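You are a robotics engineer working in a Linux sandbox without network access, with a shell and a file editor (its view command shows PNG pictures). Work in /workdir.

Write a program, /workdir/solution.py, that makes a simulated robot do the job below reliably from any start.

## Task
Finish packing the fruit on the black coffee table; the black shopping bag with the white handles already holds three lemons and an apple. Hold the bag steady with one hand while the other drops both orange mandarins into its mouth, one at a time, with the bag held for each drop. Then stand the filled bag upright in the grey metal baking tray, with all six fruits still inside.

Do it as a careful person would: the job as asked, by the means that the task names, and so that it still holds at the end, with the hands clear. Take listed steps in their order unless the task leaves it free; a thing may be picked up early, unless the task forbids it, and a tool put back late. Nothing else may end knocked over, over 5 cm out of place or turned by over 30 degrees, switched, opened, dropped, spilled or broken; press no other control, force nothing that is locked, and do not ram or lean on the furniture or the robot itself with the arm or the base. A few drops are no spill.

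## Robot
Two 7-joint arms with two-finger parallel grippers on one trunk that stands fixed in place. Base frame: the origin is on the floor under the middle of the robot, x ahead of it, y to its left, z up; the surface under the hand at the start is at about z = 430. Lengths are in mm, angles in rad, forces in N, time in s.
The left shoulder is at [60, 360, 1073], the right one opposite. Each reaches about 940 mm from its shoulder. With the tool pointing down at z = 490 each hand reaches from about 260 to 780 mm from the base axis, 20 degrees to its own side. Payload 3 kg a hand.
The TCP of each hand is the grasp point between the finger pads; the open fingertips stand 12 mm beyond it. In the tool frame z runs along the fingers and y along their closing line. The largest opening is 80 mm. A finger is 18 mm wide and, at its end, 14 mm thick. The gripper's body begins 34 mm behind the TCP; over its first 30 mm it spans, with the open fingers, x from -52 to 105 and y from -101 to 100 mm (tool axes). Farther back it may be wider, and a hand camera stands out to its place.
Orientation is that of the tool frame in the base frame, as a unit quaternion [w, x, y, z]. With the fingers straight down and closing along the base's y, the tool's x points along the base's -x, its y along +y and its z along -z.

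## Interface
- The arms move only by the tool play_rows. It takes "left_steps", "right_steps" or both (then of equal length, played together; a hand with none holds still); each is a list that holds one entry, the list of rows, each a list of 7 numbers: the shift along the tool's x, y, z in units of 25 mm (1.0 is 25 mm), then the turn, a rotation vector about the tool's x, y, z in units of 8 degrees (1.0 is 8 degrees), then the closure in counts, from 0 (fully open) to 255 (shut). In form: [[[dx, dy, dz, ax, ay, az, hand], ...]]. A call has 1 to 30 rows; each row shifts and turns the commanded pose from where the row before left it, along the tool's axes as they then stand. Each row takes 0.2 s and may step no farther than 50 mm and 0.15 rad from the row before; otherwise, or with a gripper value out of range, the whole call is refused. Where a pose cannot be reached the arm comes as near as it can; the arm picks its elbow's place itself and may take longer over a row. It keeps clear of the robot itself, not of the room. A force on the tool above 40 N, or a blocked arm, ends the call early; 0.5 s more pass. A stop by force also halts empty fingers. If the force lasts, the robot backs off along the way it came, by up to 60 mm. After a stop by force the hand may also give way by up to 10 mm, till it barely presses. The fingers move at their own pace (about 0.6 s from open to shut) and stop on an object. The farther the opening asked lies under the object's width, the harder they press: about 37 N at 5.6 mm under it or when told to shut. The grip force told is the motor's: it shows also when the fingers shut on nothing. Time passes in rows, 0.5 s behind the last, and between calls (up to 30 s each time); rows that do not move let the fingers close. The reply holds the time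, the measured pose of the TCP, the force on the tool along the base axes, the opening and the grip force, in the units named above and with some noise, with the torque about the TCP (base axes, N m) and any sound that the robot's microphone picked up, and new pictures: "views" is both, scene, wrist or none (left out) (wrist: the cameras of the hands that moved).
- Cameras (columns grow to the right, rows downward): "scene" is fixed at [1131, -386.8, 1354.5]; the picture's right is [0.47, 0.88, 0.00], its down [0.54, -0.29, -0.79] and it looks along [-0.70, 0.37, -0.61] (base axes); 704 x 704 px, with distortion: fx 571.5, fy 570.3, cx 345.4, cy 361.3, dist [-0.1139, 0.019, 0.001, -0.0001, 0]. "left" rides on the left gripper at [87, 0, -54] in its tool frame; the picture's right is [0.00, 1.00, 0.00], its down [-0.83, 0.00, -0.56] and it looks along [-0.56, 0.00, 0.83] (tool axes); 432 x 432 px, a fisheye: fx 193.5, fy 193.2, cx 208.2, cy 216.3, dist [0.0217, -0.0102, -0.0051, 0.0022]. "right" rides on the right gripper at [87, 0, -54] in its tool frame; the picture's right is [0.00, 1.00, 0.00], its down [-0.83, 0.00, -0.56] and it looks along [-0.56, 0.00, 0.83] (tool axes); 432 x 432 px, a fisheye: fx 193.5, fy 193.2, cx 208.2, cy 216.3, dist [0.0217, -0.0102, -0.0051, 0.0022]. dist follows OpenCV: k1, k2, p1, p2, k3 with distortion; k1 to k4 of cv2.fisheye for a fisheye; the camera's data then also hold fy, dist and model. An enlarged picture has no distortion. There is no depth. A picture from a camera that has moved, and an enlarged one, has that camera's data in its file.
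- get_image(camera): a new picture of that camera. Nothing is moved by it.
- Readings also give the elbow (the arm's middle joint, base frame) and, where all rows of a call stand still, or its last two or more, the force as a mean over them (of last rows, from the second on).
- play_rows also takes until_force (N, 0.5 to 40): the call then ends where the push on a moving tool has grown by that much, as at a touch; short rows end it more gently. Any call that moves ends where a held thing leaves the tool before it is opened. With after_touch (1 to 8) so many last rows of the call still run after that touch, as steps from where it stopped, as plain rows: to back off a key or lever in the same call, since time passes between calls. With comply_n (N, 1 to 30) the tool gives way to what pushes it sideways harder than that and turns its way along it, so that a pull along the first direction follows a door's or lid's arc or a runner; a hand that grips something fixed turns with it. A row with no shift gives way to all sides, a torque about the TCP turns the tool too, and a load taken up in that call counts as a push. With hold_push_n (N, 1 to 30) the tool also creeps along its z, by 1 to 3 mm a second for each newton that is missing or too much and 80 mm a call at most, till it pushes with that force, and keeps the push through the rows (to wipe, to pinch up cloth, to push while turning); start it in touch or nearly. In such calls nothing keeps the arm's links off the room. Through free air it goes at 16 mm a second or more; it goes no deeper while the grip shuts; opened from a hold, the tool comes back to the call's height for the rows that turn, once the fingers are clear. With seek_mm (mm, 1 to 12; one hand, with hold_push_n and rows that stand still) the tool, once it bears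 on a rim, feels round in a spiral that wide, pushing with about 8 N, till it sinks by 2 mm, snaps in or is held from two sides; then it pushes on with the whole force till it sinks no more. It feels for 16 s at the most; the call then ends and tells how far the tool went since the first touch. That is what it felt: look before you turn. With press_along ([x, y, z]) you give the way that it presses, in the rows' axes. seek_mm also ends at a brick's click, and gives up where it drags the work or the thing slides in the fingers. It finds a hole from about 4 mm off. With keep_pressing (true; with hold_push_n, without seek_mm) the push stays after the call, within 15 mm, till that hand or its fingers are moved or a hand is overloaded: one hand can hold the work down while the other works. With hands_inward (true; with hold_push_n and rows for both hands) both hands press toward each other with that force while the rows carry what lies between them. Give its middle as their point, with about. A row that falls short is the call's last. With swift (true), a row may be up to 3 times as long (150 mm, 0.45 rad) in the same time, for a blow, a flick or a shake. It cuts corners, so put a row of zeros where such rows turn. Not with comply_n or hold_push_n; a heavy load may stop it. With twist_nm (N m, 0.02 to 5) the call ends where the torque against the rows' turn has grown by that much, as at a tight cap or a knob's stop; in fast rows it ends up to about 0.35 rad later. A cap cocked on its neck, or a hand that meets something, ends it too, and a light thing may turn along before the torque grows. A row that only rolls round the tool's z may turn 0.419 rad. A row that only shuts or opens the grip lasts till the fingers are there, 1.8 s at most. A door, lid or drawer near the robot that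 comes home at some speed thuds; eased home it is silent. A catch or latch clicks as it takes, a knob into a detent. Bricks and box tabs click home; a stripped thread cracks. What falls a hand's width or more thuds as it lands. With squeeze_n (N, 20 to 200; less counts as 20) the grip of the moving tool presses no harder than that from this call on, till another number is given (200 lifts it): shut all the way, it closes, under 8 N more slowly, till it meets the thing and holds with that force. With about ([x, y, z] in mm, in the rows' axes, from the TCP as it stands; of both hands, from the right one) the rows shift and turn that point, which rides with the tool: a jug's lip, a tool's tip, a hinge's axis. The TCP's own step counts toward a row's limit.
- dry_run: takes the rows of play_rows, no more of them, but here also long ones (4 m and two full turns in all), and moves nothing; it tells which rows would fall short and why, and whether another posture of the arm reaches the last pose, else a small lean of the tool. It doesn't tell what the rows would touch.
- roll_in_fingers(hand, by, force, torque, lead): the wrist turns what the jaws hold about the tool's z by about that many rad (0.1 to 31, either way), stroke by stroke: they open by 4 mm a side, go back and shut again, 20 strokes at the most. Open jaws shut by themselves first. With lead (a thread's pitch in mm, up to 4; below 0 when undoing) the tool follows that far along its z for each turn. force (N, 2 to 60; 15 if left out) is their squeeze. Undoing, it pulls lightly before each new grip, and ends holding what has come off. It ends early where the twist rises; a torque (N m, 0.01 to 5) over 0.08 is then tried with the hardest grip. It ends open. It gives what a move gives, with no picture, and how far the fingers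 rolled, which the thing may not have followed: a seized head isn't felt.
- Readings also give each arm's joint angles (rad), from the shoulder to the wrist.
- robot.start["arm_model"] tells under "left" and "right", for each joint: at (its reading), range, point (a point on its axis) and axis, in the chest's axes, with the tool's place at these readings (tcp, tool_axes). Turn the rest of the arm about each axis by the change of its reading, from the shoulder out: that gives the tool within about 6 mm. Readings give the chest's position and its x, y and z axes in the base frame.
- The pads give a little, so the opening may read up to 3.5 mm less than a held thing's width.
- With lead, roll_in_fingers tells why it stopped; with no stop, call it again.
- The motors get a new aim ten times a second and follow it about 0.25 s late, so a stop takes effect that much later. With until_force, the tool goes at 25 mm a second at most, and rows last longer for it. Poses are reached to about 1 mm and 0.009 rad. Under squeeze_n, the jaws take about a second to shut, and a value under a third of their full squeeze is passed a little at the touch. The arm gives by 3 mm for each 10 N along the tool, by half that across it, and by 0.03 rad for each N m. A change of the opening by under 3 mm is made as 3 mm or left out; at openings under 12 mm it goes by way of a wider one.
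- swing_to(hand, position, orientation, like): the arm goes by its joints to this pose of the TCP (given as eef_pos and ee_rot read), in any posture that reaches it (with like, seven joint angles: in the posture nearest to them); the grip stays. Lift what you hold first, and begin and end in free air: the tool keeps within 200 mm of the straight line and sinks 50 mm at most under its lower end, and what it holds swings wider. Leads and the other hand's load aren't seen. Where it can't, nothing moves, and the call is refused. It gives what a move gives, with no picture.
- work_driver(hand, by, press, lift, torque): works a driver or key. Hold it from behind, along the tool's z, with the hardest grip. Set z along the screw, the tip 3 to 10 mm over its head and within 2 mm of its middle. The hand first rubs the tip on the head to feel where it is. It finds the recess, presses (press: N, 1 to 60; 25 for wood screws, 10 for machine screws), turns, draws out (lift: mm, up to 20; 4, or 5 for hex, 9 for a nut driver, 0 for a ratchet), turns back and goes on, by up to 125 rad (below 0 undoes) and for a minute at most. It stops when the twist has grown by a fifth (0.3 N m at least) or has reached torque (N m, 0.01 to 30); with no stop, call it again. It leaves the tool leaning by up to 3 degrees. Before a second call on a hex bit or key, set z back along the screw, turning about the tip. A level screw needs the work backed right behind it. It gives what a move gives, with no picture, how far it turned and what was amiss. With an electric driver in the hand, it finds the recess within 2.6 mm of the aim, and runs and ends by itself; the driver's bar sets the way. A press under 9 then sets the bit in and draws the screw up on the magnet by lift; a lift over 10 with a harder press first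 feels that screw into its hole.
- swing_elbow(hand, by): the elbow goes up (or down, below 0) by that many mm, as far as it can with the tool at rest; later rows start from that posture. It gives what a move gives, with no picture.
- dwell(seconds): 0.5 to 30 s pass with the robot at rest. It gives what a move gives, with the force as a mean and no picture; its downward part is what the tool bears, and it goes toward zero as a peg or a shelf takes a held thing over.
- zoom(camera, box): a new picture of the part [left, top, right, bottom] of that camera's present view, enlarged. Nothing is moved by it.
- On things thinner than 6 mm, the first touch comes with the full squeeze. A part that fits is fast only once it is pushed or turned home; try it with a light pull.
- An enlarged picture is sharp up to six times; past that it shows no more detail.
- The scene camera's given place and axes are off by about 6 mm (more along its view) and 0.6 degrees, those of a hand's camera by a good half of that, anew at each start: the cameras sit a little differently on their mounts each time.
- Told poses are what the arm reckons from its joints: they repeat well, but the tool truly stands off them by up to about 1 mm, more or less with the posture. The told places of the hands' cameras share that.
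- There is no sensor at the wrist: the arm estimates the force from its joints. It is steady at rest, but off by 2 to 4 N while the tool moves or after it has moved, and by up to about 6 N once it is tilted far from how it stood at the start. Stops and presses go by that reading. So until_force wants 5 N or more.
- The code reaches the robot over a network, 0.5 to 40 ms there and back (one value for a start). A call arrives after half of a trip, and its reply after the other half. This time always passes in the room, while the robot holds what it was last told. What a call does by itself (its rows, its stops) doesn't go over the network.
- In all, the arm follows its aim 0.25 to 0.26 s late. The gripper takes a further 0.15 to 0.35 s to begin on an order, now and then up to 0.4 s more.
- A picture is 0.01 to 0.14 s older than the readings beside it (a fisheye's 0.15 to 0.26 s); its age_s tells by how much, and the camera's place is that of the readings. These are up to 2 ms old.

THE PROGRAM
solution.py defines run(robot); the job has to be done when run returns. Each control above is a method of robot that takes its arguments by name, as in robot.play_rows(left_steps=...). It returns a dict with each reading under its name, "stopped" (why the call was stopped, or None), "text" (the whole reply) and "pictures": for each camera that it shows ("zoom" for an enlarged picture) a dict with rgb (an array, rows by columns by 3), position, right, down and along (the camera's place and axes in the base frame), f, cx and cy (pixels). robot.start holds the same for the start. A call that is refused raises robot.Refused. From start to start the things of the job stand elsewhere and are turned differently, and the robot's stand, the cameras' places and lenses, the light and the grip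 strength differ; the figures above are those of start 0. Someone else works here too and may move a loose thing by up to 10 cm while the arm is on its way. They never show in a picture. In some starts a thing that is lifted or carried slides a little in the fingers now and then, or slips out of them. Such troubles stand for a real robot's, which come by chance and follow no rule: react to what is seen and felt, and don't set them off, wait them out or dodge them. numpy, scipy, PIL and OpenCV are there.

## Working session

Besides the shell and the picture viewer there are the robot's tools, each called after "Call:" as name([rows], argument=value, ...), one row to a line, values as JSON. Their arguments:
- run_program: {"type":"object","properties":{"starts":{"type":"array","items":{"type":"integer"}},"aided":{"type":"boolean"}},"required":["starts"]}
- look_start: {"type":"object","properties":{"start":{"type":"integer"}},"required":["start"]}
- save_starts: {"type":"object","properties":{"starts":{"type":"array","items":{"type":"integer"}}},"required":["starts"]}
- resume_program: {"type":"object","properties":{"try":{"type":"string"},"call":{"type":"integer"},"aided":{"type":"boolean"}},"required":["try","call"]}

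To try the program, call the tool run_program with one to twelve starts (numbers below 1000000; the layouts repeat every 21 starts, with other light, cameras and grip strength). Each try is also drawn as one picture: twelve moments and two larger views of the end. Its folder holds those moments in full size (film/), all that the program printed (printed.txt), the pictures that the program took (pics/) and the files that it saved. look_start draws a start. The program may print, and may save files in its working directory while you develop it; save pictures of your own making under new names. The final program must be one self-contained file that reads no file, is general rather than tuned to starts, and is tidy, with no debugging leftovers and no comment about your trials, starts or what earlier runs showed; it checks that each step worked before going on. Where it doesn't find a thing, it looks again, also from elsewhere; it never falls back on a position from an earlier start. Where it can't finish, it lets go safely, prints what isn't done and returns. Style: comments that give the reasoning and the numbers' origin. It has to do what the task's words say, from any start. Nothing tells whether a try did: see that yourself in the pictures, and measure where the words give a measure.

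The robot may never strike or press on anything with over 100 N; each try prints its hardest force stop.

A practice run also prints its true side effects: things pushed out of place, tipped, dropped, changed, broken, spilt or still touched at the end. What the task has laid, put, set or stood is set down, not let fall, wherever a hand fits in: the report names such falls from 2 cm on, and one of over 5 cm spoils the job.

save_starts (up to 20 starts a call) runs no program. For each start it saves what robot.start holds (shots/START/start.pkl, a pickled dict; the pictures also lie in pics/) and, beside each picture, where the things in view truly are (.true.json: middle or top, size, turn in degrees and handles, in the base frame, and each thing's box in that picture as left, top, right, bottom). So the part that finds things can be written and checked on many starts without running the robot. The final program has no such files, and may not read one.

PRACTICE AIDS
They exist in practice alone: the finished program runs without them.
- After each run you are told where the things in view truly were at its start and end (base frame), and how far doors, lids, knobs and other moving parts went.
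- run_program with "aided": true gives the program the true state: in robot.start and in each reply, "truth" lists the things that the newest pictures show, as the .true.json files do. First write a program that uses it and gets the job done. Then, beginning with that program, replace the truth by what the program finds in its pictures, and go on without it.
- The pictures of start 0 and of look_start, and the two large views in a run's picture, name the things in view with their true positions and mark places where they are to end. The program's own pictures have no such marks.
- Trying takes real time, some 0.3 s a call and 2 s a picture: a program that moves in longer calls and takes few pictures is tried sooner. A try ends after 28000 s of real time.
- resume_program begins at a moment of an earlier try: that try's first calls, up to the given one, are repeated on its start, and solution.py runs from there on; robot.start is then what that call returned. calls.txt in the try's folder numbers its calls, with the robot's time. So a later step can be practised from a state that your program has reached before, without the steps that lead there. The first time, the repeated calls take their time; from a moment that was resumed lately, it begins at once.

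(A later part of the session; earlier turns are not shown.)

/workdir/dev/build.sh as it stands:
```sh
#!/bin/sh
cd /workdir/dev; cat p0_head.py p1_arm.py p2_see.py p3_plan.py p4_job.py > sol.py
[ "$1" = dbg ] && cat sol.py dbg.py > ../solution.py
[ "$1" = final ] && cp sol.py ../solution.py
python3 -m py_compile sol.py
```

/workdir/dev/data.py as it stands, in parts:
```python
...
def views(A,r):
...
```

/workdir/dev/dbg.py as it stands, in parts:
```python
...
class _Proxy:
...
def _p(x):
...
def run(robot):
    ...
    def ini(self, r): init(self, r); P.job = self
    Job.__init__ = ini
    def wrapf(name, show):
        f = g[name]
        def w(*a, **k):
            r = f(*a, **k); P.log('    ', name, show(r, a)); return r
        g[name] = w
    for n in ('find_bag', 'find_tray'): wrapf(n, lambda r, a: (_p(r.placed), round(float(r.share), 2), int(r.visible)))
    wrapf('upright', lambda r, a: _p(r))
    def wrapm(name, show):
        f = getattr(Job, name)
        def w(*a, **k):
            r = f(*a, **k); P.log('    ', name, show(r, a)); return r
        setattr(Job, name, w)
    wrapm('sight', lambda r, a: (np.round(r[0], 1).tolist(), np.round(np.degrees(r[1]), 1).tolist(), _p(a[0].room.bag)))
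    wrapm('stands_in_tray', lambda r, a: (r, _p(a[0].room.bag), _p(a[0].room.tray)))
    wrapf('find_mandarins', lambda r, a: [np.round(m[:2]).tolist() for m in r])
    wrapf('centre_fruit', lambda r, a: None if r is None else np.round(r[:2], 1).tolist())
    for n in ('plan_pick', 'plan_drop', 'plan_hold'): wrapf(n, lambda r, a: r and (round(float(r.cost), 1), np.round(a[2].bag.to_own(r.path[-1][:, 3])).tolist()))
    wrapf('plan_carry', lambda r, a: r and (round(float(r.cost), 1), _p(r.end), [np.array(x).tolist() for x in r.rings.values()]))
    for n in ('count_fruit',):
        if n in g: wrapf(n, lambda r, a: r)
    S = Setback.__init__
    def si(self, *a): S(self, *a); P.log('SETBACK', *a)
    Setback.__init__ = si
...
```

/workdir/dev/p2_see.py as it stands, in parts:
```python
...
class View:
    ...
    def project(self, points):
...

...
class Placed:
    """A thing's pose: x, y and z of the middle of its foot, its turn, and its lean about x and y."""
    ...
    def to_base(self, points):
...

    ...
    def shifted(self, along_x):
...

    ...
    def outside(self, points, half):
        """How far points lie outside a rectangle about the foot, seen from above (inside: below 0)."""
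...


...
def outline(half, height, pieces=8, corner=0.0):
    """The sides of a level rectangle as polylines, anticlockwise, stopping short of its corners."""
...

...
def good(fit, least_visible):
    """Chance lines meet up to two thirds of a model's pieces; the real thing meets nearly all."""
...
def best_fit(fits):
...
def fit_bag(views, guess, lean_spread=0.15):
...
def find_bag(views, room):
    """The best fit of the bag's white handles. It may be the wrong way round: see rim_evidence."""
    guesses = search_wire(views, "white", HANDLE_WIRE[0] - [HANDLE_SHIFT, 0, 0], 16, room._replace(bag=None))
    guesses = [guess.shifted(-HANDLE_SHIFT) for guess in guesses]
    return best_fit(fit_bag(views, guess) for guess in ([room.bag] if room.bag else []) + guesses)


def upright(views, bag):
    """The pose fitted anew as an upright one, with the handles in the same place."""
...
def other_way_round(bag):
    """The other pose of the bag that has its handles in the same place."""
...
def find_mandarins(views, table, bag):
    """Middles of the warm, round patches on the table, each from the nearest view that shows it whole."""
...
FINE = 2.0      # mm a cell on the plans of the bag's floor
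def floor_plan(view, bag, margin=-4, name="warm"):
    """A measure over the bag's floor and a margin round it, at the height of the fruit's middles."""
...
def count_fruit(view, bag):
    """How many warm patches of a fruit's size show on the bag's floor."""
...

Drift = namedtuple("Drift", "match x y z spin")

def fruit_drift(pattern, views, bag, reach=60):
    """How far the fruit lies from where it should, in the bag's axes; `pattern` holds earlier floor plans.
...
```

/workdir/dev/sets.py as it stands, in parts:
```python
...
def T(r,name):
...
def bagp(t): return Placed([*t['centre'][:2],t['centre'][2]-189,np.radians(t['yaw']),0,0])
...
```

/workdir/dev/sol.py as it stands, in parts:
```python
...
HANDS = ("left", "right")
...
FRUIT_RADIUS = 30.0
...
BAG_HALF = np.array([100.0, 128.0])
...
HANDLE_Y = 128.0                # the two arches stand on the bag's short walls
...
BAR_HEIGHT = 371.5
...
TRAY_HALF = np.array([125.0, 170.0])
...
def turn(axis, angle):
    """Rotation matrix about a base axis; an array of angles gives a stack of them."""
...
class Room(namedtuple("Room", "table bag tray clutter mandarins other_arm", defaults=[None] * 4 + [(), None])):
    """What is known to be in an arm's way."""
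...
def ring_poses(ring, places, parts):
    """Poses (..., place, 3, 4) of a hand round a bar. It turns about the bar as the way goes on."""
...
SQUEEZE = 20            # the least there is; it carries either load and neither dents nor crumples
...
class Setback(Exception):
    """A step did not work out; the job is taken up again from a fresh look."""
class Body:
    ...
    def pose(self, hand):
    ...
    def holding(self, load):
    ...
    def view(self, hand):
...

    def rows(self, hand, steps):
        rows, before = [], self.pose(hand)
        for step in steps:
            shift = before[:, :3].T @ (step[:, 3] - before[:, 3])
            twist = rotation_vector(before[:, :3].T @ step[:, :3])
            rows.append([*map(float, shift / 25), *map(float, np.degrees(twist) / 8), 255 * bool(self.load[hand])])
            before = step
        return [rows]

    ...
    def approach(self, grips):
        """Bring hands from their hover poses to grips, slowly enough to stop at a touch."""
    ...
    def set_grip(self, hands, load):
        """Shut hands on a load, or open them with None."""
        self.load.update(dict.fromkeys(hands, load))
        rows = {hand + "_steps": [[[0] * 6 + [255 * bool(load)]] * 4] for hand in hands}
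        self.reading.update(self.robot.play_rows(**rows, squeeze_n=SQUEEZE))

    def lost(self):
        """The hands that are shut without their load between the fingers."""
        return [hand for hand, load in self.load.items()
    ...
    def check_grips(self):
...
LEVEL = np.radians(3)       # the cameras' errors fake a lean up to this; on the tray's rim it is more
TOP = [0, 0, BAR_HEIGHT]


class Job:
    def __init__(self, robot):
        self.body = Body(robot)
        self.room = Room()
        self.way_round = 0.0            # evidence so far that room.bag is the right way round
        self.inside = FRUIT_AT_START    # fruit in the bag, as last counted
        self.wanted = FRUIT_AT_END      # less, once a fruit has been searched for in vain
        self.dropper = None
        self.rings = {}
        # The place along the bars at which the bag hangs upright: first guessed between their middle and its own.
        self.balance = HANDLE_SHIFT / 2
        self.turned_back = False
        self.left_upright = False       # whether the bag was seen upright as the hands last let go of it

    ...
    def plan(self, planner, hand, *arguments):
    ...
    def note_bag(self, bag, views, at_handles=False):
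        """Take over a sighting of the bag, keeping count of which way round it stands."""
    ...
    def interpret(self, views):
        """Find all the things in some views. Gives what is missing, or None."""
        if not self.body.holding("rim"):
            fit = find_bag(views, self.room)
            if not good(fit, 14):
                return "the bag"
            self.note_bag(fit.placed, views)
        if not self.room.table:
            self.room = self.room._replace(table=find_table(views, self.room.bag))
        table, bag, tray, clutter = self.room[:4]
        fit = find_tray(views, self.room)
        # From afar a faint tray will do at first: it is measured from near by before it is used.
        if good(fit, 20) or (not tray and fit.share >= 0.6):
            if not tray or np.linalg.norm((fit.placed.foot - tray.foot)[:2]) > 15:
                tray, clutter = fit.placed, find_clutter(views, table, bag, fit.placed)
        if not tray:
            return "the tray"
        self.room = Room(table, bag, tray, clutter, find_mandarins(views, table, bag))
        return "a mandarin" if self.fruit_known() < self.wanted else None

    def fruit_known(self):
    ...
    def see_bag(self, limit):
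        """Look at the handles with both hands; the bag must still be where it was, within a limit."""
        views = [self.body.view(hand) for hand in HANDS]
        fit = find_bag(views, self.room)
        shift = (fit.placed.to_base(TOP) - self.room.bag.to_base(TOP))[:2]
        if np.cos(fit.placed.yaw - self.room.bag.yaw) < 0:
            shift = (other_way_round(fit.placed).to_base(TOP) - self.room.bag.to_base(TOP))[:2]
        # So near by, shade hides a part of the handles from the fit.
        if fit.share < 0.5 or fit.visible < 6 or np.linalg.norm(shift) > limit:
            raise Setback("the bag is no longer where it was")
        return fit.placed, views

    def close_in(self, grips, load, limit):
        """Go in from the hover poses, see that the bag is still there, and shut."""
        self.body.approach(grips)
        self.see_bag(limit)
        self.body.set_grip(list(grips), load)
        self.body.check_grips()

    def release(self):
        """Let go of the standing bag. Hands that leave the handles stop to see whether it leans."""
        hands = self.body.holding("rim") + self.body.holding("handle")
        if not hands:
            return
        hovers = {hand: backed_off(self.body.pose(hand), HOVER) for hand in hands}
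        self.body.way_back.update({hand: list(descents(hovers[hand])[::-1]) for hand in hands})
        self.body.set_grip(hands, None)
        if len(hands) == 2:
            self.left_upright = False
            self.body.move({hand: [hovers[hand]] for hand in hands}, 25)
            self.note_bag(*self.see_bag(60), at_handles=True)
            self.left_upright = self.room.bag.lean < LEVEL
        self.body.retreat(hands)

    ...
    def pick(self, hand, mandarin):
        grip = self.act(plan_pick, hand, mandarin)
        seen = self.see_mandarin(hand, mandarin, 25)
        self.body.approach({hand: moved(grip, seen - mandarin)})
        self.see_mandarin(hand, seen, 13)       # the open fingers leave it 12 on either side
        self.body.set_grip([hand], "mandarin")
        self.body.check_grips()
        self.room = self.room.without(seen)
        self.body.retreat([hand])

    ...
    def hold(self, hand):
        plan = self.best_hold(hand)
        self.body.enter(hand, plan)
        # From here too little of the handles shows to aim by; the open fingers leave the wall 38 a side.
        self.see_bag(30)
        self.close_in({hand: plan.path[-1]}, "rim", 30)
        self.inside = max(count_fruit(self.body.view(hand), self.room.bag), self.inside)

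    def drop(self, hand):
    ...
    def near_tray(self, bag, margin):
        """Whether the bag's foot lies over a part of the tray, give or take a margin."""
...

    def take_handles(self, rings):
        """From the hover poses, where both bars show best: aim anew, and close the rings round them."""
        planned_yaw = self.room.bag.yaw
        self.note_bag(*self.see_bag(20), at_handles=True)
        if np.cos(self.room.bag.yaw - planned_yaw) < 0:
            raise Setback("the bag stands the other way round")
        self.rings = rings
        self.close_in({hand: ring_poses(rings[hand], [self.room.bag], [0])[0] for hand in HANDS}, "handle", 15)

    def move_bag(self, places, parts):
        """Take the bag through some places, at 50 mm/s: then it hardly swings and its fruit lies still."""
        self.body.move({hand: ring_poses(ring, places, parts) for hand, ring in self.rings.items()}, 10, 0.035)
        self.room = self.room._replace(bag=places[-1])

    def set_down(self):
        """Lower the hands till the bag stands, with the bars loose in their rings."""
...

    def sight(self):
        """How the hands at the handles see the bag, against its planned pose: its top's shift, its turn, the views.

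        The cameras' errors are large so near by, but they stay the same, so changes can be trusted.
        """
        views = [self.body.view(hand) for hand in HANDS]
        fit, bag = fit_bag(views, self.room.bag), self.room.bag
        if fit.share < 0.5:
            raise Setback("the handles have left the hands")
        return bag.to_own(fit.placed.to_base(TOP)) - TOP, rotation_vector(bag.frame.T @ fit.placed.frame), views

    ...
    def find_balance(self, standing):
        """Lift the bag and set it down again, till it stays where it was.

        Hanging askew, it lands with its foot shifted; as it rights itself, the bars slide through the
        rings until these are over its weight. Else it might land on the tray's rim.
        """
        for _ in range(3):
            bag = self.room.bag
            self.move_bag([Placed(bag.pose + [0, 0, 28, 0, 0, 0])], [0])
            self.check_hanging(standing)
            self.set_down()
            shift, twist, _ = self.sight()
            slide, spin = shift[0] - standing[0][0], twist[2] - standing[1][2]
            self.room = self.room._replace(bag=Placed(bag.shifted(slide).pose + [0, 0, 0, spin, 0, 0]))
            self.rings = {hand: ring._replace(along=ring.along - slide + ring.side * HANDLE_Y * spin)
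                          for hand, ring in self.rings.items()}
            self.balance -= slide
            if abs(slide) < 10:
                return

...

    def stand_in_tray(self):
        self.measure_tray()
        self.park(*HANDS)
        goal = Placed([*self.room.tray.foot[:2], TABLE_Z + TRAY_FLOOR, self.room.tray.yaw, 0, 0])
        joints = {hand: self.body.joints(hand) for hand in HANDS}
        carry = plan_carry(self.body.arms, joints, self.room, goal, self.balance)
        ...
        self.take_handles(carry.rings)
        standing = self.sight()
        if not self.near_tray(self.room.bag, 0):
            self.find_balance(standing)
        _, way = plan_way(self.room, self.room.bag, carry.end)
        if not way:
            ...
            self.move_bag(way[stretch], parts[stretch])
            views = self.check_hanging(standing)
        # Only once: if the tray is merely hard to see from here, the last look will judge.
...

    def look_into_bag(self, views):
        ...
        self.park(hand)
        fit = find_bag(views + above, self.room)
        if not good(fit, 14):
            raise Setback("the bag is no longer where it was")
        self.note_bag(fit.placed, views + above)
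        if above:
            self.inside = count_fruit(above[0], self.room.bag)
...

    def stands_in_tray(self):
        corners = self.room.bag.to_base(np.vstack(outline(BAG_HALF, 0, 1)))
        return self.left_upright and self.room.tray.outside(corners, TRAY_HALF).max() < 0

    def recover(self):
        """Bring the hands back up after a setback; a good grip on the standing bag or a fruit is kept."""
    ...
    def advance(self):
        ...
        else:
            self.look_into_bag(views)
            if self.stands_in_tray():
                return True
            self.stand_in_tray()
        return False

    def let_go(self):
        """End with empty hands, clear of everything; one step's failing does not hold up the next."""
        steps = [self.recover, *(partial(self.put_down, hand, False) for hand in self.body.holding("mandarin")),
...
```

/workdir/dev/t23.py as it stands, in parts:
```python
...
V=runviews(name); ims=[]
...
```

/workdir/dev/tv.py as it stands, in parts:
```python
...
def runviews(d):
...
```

View /workdir/dev/v.png

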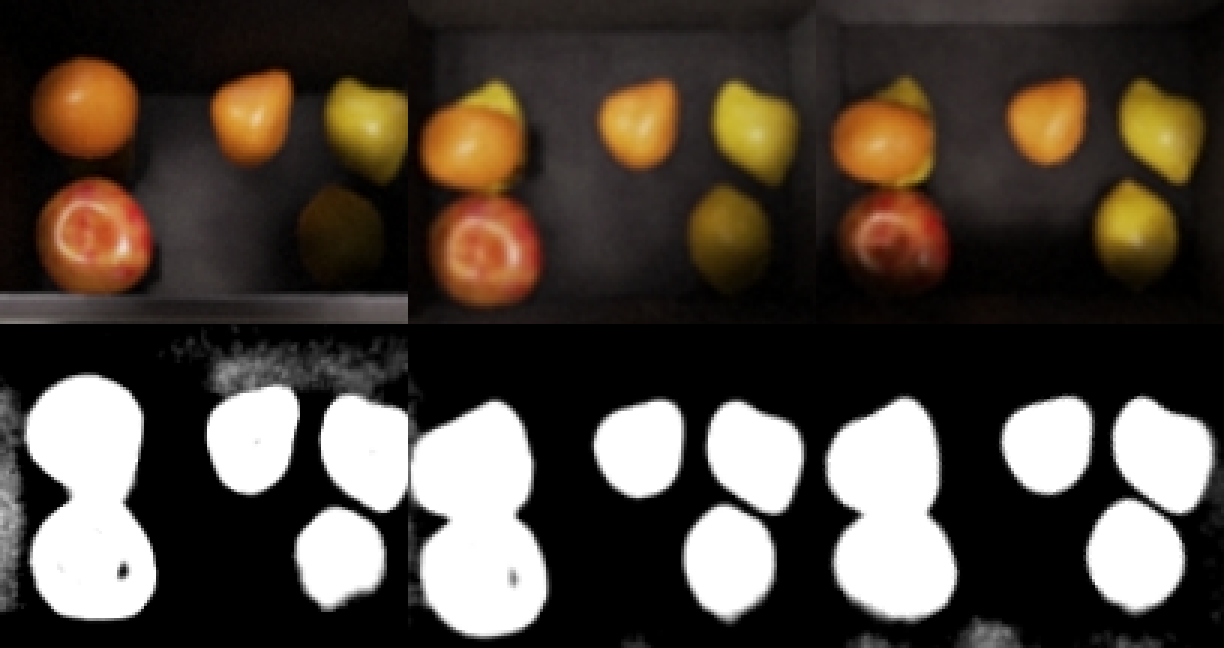

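```bash
cd /workdir/dev && cat e2.py | head -50; cat ../runs/017_start19/log.txt | sed -E 's/ m\[[^]]*\]//g; s/ q\[[^]]*\]//g' | cut -c1-150 | head -50; cat > t36.py <<'E'
from sets import *
import sys
for f in sorted(glob.glob(f'/workdir/runs/{sys.argv[1]}/views.pkl')):
    name=f.split('/')[3]; V=runviews(name); o=[]; pat=None
    for n,(v,who,r,ld,room) in V.items():
        if 'see_bag' in who and 'left' in r['pictures'] and n+1 in V and min(r['left_eef_pos'][2],r['right_eef_pos'][2])>830 and 'hold' not in who:
            vs=[v,V[n+1][0]]; rm=Room(*[None if p is None else Placed(p) for p in room]); fit=find_bag(vs,rm); p=fit.placed
            if np.cos(p.yaw-rm.bag.yaw)<0: p=other_way_round(p)
            up=upright(vs,p); t=T(r,'shopping bag'); up=Placed([*up.foot[:2],t['centre'][2]-189,up.yaw,0,0])
            if 'release' in who or (name[:3]=='016' and pat is not None):
                d=fruit_drift(pat,vs,up); o.append('m%.2f x%.0f y%.0f z%.0f s%.0f'%(*d[:4],np.degrees(d[4]))+' wire %.1f true %d'%(np.degrees(p.lean),t['tilt']))
            else: pat=[floor_plan(x,up) for x in vs]
    print(name,' | '.join(o),flush=True)
E
python3 t36.py '01[68]_start*'
```

```text
def run(robot):
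    print(robot.start['text'][:700])
    class B(Body):
        def __init__(s, robot):
            s.robot = robot; s.reading = dict(robot.start); s.load = dict.fromkeys(HANDS, 'handle')
    b = B(robot)
    P = {h: b.pose(h) for h in HANDS}
    steps = {h: [moved(P[h], np.array([-3, 9, 0.]) * i) for i in range(0, 12)] for h in HANDS}
    r = robot.play_rows(**{h + '_steps': b.rows(h, steps[h]) for h in HANDS})
    print(r['stopped'], r['text'][:900])
016_start19 m0.54 x2 y0 z0 s1 wire 1.4 true 0
016_start28 m0.78 x-2 y4 z-5 s1 wire 0.8 true 0
016_start29 m0.49 x-4 y0 z-30 s-5 wire 1.1 true 0
016_start34 
016_start38 m0.76 x-4 y2 z-5 s0 wire 2.1 true 0
016_start39 m0.67 x2 y0 z0 s-1 wire 2.2 true 0
018_start25 m0.98 x0 y2 z0 s0 wire 2.0 true 0 | m0.97 x-10 y-2 z-5 s3 wire 0.9 true 0
018_start26 m0.51 x-4 y-6 z0 s0 wire 1.2 true 0
018_start27 m0.59 x4 y-4 z0 s0 wire 0.4 true 0
018_start31 m0.78 x4 y10 z-15 s3 wire 2.0 true 0
018_start34 m0.79 x2 y2 z5 s2 wire 0.5 true 0
018_start36 m0.62 x4 y0 z5 s1 wire 1.2 true 0
018_start37 m0.92 x0 y0 z-5 s1 wire 3.4 true 0 | m0.94 x-2 y0 z0 s0 wire 3.9 true 0 | m0.89 x-2 y2 z0 s1 wire 1.0 true 0
018_start42 cat: ../runs/017_start19/log.txt: No such file or directory
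```

```bash
cd /workdir/dev && cat > t37.py <<'E'
from sets import *
import sys
rows=[]
for name in sys.argv[1:]:
    V=runviews(name); ims=[]
    for n,(v,who,r,ld,room) in V.items():
        if 'see_bag' in who and min(r['left_eef_pos'][2],r['right_eef_pos'][2])>830 and 'hold' not in who:
            tb=bagp(T(r,'shopping bag'))
            spans=[np.arange(-half-8,half+8,2.0) for half in BAG_HALF]
            floor=np.stack(np.meshgrid(*spans,FRUIT_RADIUS,indexing="ij"),-1)[:,:,0]
            ims.append(cv2.resize(cv2.remap(list(r['pictures'].values())[0]['rgb'][...,::-1].copy(),v.project(tb.to_base(floor)),None,cv2.INTER_CUBIC),None,fx=2,fy=2))
    rows.append(np.hstack(ims[-4:]))
cv2.imwrite('v.png',np.vstack(rows))
E
python3 t37.py 016_start29 018_start26 016_start19 018_start31
```

```text
(no output)
```

View /workdir/dev/v.png

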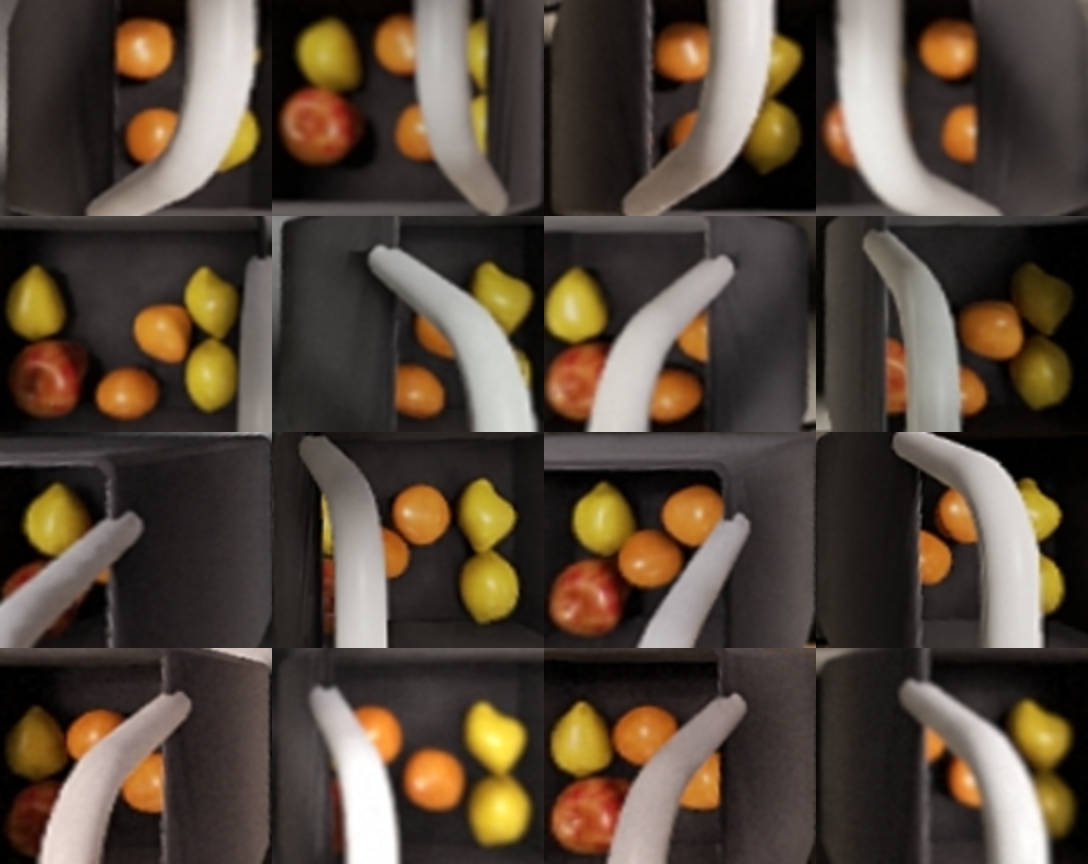

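```bash
cd /workdir/dev && cat > t38.py <<'E'
from sets import *
import sys
def drift2(pattern, views, bag, reach=60):
    found=[]
    for z, spin in itertools.product(range(-30, 11, 5), np.radians(range(-5, 6))):
        place = Placed(bag.pose + [0, 0, z, spin, 0, 0])
        now = np.mean([floor_plan(view, place, reach - 4) for view in views],0)
        both = cv2.matchTemplate(now, pattern, cv2.TM_CCORR); total=cv2.matchTemplate(now, np.ones_like(pattern), cv2.TM_CCORR)
        match = cv2.matchTemplate(now, pattern, cv2.TM_CCOEFF_NORMED)
        cell = np.array(np.unravel_index(match.argmax(), match.shape))
        found.append(Drift(match.max(), *(cell * FINE - reach), z, spin))
    return max(found)
for f in sorted(glob.glob(f'/workdir/runs/{sys.argv[1]}/views.pkl')):
    name=f.split('/')[3]; V=runviews(name); o=[]; o2=[]
    for n,(v,who,r,ld,room) in V.items():
        if 'see_bag' in who and 'left' in r['pictures'] and n+1 in V and min(r['left_eef_pos'][2],r['right_eef_pos'][2])>830 and 'hold' not in who:
            vs=[v,V[n+1][0]]; rm=Room(*[None if p is None else Placed(p) for p in room]); fit=find_bag(vs,rm); p=fit.placed
            if np.cos(p.yaw-rm.bag.yaw)<0: p=other_way_round(p)
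            o.append(('R' if 'release' in who else 'H')+'%.1f,%.1f'%tuple(np.degrees(turn('z',-p.yaw)@[*p.pose[4:],0])[:2]))
        if 'sight' in who and 'left' in r['pictures'] and n+1 in V:
            vs=[v,V[n+1][0]]; bag=Placed(room[1])
            if not who.startswith('view<sight<stand'):
                d=fruit_drift(pat,vs,bag); o2.append('%.2f y%.0f z%.0f'%(d.match,d.y,d.z))
            pat=[floor_plan(x,bag) for x in vs]
    print(name,' '.join(o),'\n     ',' | '.join(o2),flush=True)
E
(python3 t38.py '016_start*' > o1.txt & python3 t38.py '018_start*' > o2.txt; wait); cat o1.txt o2.txt
```

```text
016_start19 H1.2,-0.5 R0.5,-1.3 
      0.97 y-2 z-5 | 0.94 y0 z5 | 0.98 y2 z-5 | 0.99 y-2 z5 | 0.99 y2 z-5 | 0.89 y0 z5 | 0.70 y2 z5
016_start28 H0.8,0.5 R0.4,-0.7 
      0.95 y0 z-5 | 0.92 y0 z5 | 0.96 y2 z-5 | 0.95 y-2 z0 | 0.93 y2 z0
016_start29 H0.8,1.9 R0.5,1.0 
      0.94 y-2 z-5 | 0.73 y0 z5 | 0.88 y-2 z-5 | 0.82 y2 z10 | 0.80 y-8 z5
016_start34  
      
016_start38 H-1.2,0.6 R-1.2,1.7 
      0.94 y6 z-5 | 0.88 y-4 z5 | 0.98 y0 z-5 | 0.94 y0 z0 | 0.91 y0 z5
016_start39 H1.2,0.5 R-1.4,1.7 
      0.98 y0 z-10 | 0.98 y0 z10 | 0.90 y2 z-5 | 0.87 y-6 z0 | 0.82 y2 z0
018_start25 H1.0,-1.7 R1.3,-1.5 H0.9,-1.9 R0.9,-0.0 
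      0.93 y4 z-5 | 0.89 y2 z5 | 0.97 y2 z-5 | 0.92 y-4 z0 | 0.87 y2 z0 | 0.92 y4 z-5 | 0.92 y0 z5 | 0.94 y-2 z-5 | 0.97 y4 z-5 | 0.95 y2 z0
018_start26 H-0.5,0.1 R0.3,1.2 
      0.96 y-2 z-5 | 0.90 y0 z5 | 0.96 y2 z-5 | 0.80 y-6 z5 | 0.82 y-6 z0
018_start27 H0.6,-0.5 R0.3,-0.2 
      0.98 y0 z-5 | 0.97 y0 z5 | 0.98 y0 z-5 | 0.88 y-4 z5 | 0.85 y0 z0
018_start31 H0.6,0.3 R0.5,-1.9 
      0.98 y2 z-5 | 0.94 y-4 z5 | 0.96 y2 z-10 | 0.95 y-2 z5 | 0.96 y4 z0
018_start34 H0.7,0.5 R-0.0,-0.5 
      0.98 y2 z0 | 0.98 y0 z0 | 0.98 y2 z-5 | 0.97 y2 z-5 | 0.88 y-4 z0
018_start36 H1.0,-1.8 R0.6,1.0 
      0.97 y0 z-5 | 0.95 y0 z5 | 0.97 y0 z-5 | 0.84 y-2 z0 | 0.86 y0 z0
018_start37 H-0.1,-2.3 R-1.4,-3.1 H-0.0,-3.0 H0.7,-2.7 H2.0,-0.9 H-0.7,-2.4 R-2.3,-3.1 H0.5,-1.1 H1.3,-1.7 H-0.1,-2.2 H-1.3,-2.0 R0.3,-1.0 
      0.94 y4 z-5 | 0.93 y2 z5 | 0.97 y2 z-5 | 0.93 y2 z5 | 0.98 y0 z-5 | 0.98 y0 z5 | 0.96 y4 z-5 | 0.90 y0 z0 | 0.92 y-4 z0 | 0.98 y2 z-5 | 0.99 y-2 z5 | 0.97 y4 z-5 | 0.95 y0 z0 | 0.94 y-4 z5
018_start42  
      
```

```bash
cd /workdir/dev && python3 - <<'E'
s=open('p2_see.py').read()
a=s.index("Drift = namedtuple")
s=s[:a]+'''def fruit_pattern(views, bag, margin=-4):
    return np.dstack([floor_plan(view, bag, margin) for view in views])


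Drift = namedtuple("Drift", "match x y z spin")


def fruit_drift(pattern, views, bag, reach=60):
    """How far, in the bag's axes, the fruit has strayed from an earlier pattern of the same cameras.

    The black bag hardly shows, and the handles are too near to the hands that hold them. But the fruit
    lies still in the bag, and cameras whose errors stay the same follow it to about 2 mm.
    """
    found = []
    for z, spin in itertools.product(range(-30, 11, 5), np.radians(range(-5, 6))):
        wider = fruit_pattern(views, Placed(bag.pose + [0, 0, z, spin, 0, 0]), reach - 4)
        _, match, _, (y, x) = cv2.minMaxLoc(cv2.matchTemplate(wider, pattern, cv2.TM_CCOEFF_NORMED))
        found.append(Drift(match, x * FINE - reach, y * FINE - reach, z, spin))
    return max(found)
'''
s=s.replace('''    return best_fit(fit_bag(views, guess) for guess in ([room.bag] if room.bag else []) + guesses)
''','''    fits = [fit_bag(views, guess) for guess in ([room.bag] if room.bag else []) + guesses]
    # Only a good fit overrules the first one, which is at the last known place if there is one.
    return best_fit(fits[:1] + [fit for fit in fits if good(fit, 10)])
''')
open('p2_see.py','w').write(s)

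s=open('p4_job.py').read()
def rep(a,b,cnt=1):
    global s
    assert s.count(a)==cnt,(a,s.count(a))
    s=s.replace(a,b)
def between(a,b,new):
    global s
    i=s.index(a); j=s.index(b,i); s=s[:i]+new+s[j:]
rep("        self.turned_back = False\n","")
rep('''        if not self.body.holding("rim"):
            fit = find_bag(views, self.room)
''','''        if self.stands_in_tray():
            # The bag now hides the tray, and both have been seen better from near by.
            self.room = self.room._replace(mandarins=find_mandarins(views, *self.room[:2]))
            return "a mandarin" if self.fruit_known() < self.wanted else None
        if not self.body.holding("rim"):
            fit = find_bag(views, self.room)
''')
rep('''        views = [self.body.view(hand) for hand in HANDS]
        fit = find_bag(views, self.room)
        shift''','''        views = self.body.views()
        fit = find_bag(views, self.room)
        shift''')
rep('''    def rows(self, hand, steps):''','''    def views(self):
        return [self.view(hand) for hand in HANDS]

    def rows(self, hand, steps):''')
between("    def close_in(","    def release(","")
rep('''        self.reading.update(self.robot.play_rows(**rows, squeeze_n=SQUEEZE))
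''','''        self.reading.update(self.robot.play_rows(**rows, squeeze_n=SQUEEZE))
        if load:
            self.check_grips()
''')
rep('''        self.body.set_grip([hand], "mandarin")
        self.body.check_grips()
''','''        self.body.set_grip([hand], "mandarin")
''')
rep('''        self.close_in({hand: plan.path[-1]}, "rim", 30)
        self.inside = max(count_fruit(self.body.view(hand), self.room.bag), self.inside)
''','''        self.body.approach({hand: plan.path[-1]})
        _, views = self.see_bag(30)
        self.body.set_grip([hand], "rim")
        self.inside = max(count_fruit(views[HANDS.index(hand)], self.room.bag), self.inside)
''')
between("    def take_handles(","    def move_bag(",'''    def take_handles(self, rings):
        """From the hover poses, where both bars show best: aim anew, and close the rings round them."""
        planned_yaw = self.room.bag.yaw
        bag, views = self.see_bag(20)
        self.note_bag(bag, views, at_handles=True)
        if np.cos(self.room.bag.yaw - planned_yaw) < 0:
            raise Setback("the bag stands the other way round")
        self.rings, self.pattern = rings, fruit_pattern(views, self.room.bag)
        self.body.approach({hand: ring_poses(rings[hand], [self.room.bag], [0])[0] for hand in HANDS})
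        drift = self.track_fruit()
        if drift.match < MATCH or np.hypot(drift.x, drift.y) > 15:
            raise Setback("the bag is no longer where it was")
        self.body.set_grip(HANDS, "handle")

''')
between("    def sight(","    def stand_in_tray(",'''    def track_fruit(self):
        """How the fruit, and with it the bag's foot, has strayed from the planned way since the last look."""
        views = self.body.views()
        drift = fruit_drift(self.pattern, views, self.room.bag)
        self.pattern = fruit_pattern(views, self.room.bag)
        return drift

    def check_hanging(self):
        """Shut fingers cannot tell whether they hold a bar, but the bag sinks or tilts if one is out."""
        drift = self.track_fruit()
        # In the rings it sinks by 6. With one handle out it tilts by 5 deg, which shifts its foot by 30.
        if drift.match < MATCH or drift.z < -18 or abs(drift.y) > 18:
            raise Setback("the bag does not hang from both hands")

    def find_balance(self):
        """Lift the bag and set it down again, till it stays where it was.

        Hanging askew, it lands with its foot shifted; as it rights itself, the bars slide through the
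        rings until these are over its weight. Else it might land on the tray's rim.
        """
        for _ in range(3):
            bag, standing = self.room.bag, self.pattern
            self.move_bag([Placed(bag.pose + [0, 0, 28, 0, 0, 0])], [0])
            self.check_hanging()
            self.set_down()
            views = self.body.views()
            match, slide, _, _, spin = fruit_drift(standing, views, bag)
            if match < MATCH:
                raise Setback("the bag is no longer where it was")
            self.room = self.room._replace(bag=Placed(bag.shifted(slide).pose + [0, 0, 0, spin, 0, 0]))
            self.pattern = fruit_pattern(views, self.room.bag)
            self.rings = {hand: ring._replace(along=ring.along - slide + ring.side * HANDLE_Y * spin)
                          for hand, ring in self.rings.items()}
            self.balance -= slide
            if abs(slide) < 5:
                return

''')
rep('''        standing = self.sight()
        if not self.near_tray(self.room.bag, 0):
            self.find_balance(standing)
''','''        if not self.near_tray(self.room.bag, 0):
            self.find_balance()
''')
between("            views = self.check_hanging(standing)","        self.set_down()\n        self.release()\n\n    def look_into_bag","            self.check_hanging()\n")
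rep('''        fit = find_bag(views + above, self.room)
        if not good(fit, 14):
            raise Setback("the bag is no longer where it was")
        self.note_bag(fit.placed, views + above)
''','''        fit = find_bag(views + above, self.room)
        if good(fit, 14) and not self.stands_in_tray():
            self.note_bag(fit.placed, views + above)
''')
rep('''    def stands_in_tray(self):
        corners = self.room.bag.to_base(np.vstack(outline(BAG_HALF, 0, 1)))
        return self.left_upright and self.room.tray.outside(corners, TRAY_HALF).max() < 0
''','''    def stands_in_tray(self):
        """Whether the bag was left upright inside the tray's rim. Had the tray been moved, the bag would lean."""
        corners = np.vstack(outline(BAG_HALF, 0, 1))
        return self.left_upright and self.room.tray.outside(self.room.bag.to_base(corners), TRAY_HALF).max() < 0
''')
rep('''        self.rings = {}
''','''        self.rings = {}
        self.pattern = None             # the fruit in the bag, as the hands at the handles last saw it
''')
rep('''TOP = [0, 0, BAR_HEIGHT]
''','''MATCH = 0.45                # the same fruit, partly hidden by a handle, matches by 0.7 or more
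TOP = [0, 0, BAR_HEIGHT]
''')
open('p4_job.py','w').write(s)
s=open('dbg.py').read()
between("    wrapm('sight'","    wrapm('stands_in_tray'","    wrapf('fruit_drift', lambda r, a: np.round([*r[:4], np.degrees(r[4])], 2).tolist())\n")
rep("    wrapm('stands_in_tray', lambda r, a: (r, _p(a[0].room.bag), _p(a[0].room.tray)))\n","    wrapm('note_bag', lambda r, a: (_p(a[0].room.bag), round(float(a[0].way_round), 1), _p(a[0].room.tray)))\n")
rep("    wrapf('upright', lambda r, a: _p(r))\n","")
open('dbg.py','w').write(s)
E
./build.sh dbg; sed -i "s/pat=\[floor_plan(x,bag) for x in vs\]/pat=fruit_pattern(vs,bag)/" t38.py; time python3 t38.py '016_start[12]*'; python3 -m pyflakes sol.py 2>/dev/null
```

```text
016_start19 H1.2,-0.5 R0.5,-1.3 
      0.97 y-2 z-5 | 0.94 y0 z5 | 0.98 y2 z-5 | 0.99 y-2 z5 | 0.99 y2 z-5 | 0.89 y0 z5 | 0.75 y2 z5
016_start28 H0.8,0.5 R0.4,-0.7 
      0.95 y0 z-5 | 0.92 y0 z5 | 0.96 y2 z-5 | 0.95 y-2 z0 | 0.93 y2 z0
016_start29 H0.8,1.9 R0.5,1.0 
      0.94 y-2 z-5 | 0.73 y0 z5 | 0.88 y-2 z-5 | 0.82 y2 z10 | 0.80 y-8 z5
real	0m26.632s
user	0m25.840s
sys	0m0.486s
```

Call:
run_program(starts=[42,43,45,51,53,54,56,62], aided=true)

```text
start 42: the program ran to its end; ended at 196 s after 104 calls; force stops 0; side effects: none; picture: runs/019_start42/film.png
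truly, at the start (base frame, mm): shopping bag middle [371.0, 180.0, 619.0], turned 0.0 degrees; mandarin middle [464.0, -14.0, 454.0], turned 3.0 degrees; mandarin middle [289.0, -79.0, 454.0], turned -33.0 degrees; baking sheet middle [581.0, -319.0, 439.0], turned 81.0 degrees
truly, at the end (base frame, mm): shopping bag middle [582.0, -315.0, 623.0], turned -11.0 degrees; mandarin middle [559.0, -298.0, 462.0], turned -165.0 degrees; mandarin middle [626.0, -343.0, 465.0], turned 142.0 degrees; baking sheet middle [581.0, -319.0, 439.0], turned 81.0 degrees
Done: the bag stands in the tray with all its fruit.

start 43: the program ran to its end; ended at 189 s after 105 calls; force stops 0; side effects: none; picture: runs/019_start43/film.png
truly, at the start (base frame, mm): shopping bag middle [499.0, 180.0, 619.0], turned 0.0 degrees; mandarin middle [529.0, -72.0, 454.0], turned 129.0 degrees; mandarin middle [413.0, -24.0, 454.0], turned 95.0 degrees; baking sheet middle [603.0, -350.0, 439.0], turned 97.0 degrees
truly, at the end (base frame, mm): shopping bag middle [606.0, -354.0, 623.0], turned 6.0 degrees; mandarin middle [635.0, -346.0, 462.0], turned -123.0 degrees; mandarin middle [539.0, -344.0, 465.0], turned 75.0 degrees; baking sheet middle [603.0, -350.0, 439.0], turned 97.0 degrees
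Done: the bag stands in the tray with all its fruit.

start 45: the program ran to its end; ended at 179 s after 105 calls; force stops 0; side effects: none; picture: runs/019_start45/film.png
truly, at the start (base frame, mm): shopping bag middle [491.0, 180.0, 619.0], turned 0.0 degrees; mandarin middle [585.0, -31.0, 454.0], turned -10.0 degrees; mandarin middle [348.0, -38.0, 454.0], turned -66.0 degrees; baking sheet middle [541.0, -260.0, 439.0], turned 90.0 degrees
truly, at the end (base frame, mm): shopping bag middle [546.0, -260.0, 623.0], turned 1.0 degrees; mandarin middle [507.0, -253.0, 462.0], turned 105.0 degrees; mandarin middle [566.0, -235.0, 466.0], turned -84.0 degrees; baking sheet middle [541.0, -260.0, 439.0], turned 90.0 degrees
Done: the bag stands in the tray with all its fruit.

start 51: the program ran to its end; ended at 206 s after 113 calls; force stops 0; side effects: none; picture: runs/019_start51/film.png
truly, at the start (base frame, mm): shopping bag middle [486.0, 230.0, 619.0], turned 0.0 degrees; mandarin middle [616.0, 21.0, 454.0], turned 166.0 degrees; mandarin middle [527.0, 30.0, 454.0], turned -68.0 degrees; baking sheet middle [536.0, -210.0, 439.0], turned 90.0 degrees
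truly, at the end (base frame, mm): shopping bag middle [543.0, -203.0, 623.0], turned 2.0 degrees; mandarin middle [474.0, -229.0, 466.0], turned -88.0 degrees; mandarin middle [522.0, -163.0, 464.0], turned -105.0 degrees; baking sheet middle [536.0, -210.0, 439.0], turned 90.0 degrees
Setback: the bag is no longer where it was
Done: the bag stands in the tray with all its fruit.

start 53: the program ran to its end; ended at 187 s after 111 calls; force stops 0; side effects: none; picture: runs/019_start53/film.png
truly, at the start (base frame, mm): shopping bag middle [504.0, 180.0, 619.0], turned 0.0 degrees; mandarin middle [644.0, -60.0, 454.0], turned 0.0 degrees; mandarin middle [436.0, -23.0, 454.0], turned 156.0 degrees; baking sheet middle [554.0, -260.0, 439.0], turned 90.0 degrees
truly, at the end (base frame, mm): shopping bag middle [563.0, -257.0, 623.0], turned 2.0 degrees; mandarin middle [493.0, -231.0, 466.0], turned 94.0 degrees; mandarin middle [534.0, -272.0, 464.0], turned 42.0 degrees; baking sheet middle [554.0, -260.0, 439.0], turned 90.0 degrees
Done: the bag stands in the tray with all its fruit.

start 54: the program ran to its end; ended at 209 s after 106 calls; force stops 0; side effects: none; picture: runs/019_start54/film.png
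truly, at the start (base frame, mm): shopping bag middle [440.0, 224.0, 619.0], turned 0.0 degrees; mandarin middle [557.0, -32.0, 454.0], turned 23.0 degrees; mandarin middle [343.0, 23.0, 454.0], turned 52.0 degrees; baking sheet middle [568.0, -295.0, 439.0], turned 6.0 degrees
truly, at the end (base frame, mm): shopping bag middle [570.0, -307.0, 623.0], turned 95.0 degrees; mandarin middle [591.0, -278.0, 465.0], turned -119.0 degrees; mandarin middle [519.0, -274.0, 466.0], turned -115.0 degrees; baking sheet middle [568.0, -295.0, 439.0], turned 6.0 degrees
Done: the bag stands in the tray with all its fruit.

start 56: the program ran to its end; ended at 244 s after 144 calls; force stops 0; side effects: none; picture: runs/019_start56/film.png
truly, at the start (base frame, mm): shopping bag middle [440.0, 289.0, 619.0], turned 0.0 degrees; mandarin middle [612.0, 47.0, 454.0], turned 17.0 degrees; mandarin middle [433.0, 78.0, 454.0], turned -122.0 degrees; baking sheet middle [586.0, -207.0, 439.0], turned 75.0 degrees
truly, at the end (base frame, mm): shopping bag middle [591.0, -202.0, 623.0], turned -16.0 degrees; mandarin middle [598.0, -227.0, 462.0], turned 93.0 degrees; mandarin middle [628.0, -313.0, 532.0], turned 133.0 degrees; baking sheet middle [586.0, -207.0, 439.0], turned 75.0 degrees
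Setback: the mandarin does not show in the bag
Done: the bag stands in the tray with all its fruit.

start 62: the program ran to its end; ended at 179 s after 100 calls; force stops 0; side effects: none; picture: runs/019_start62/film.png
truly, at the start (base frame, mm): shopping bag middle [440.0, 243.0, 619.0], turned 0.0 degrees; mandarin middle [541.0, 54.0, 454.0], turned 94.0 degrees; mandarin middle [357.0, 57.0, 454.0], turned 11.0 degrees; baking sheet middle [490.0, -197.0, 439.0], turned 90.0 degrees
truly, at the end (base frame, mm): shopping bag middle [490.0, -190.0, 623.0], turned 0.0 degrees; mandarin middle [535.0, -186.0, 462.0], turned 166.0 degrees; mandarin middle [458.0, -220.0, 466.0], turned 151.0 degrees; baking sheet middle [490.0, -197.0, 439.0], turned 90.0 degrees
Done: the bag stands in the tray with all its fruit.
```

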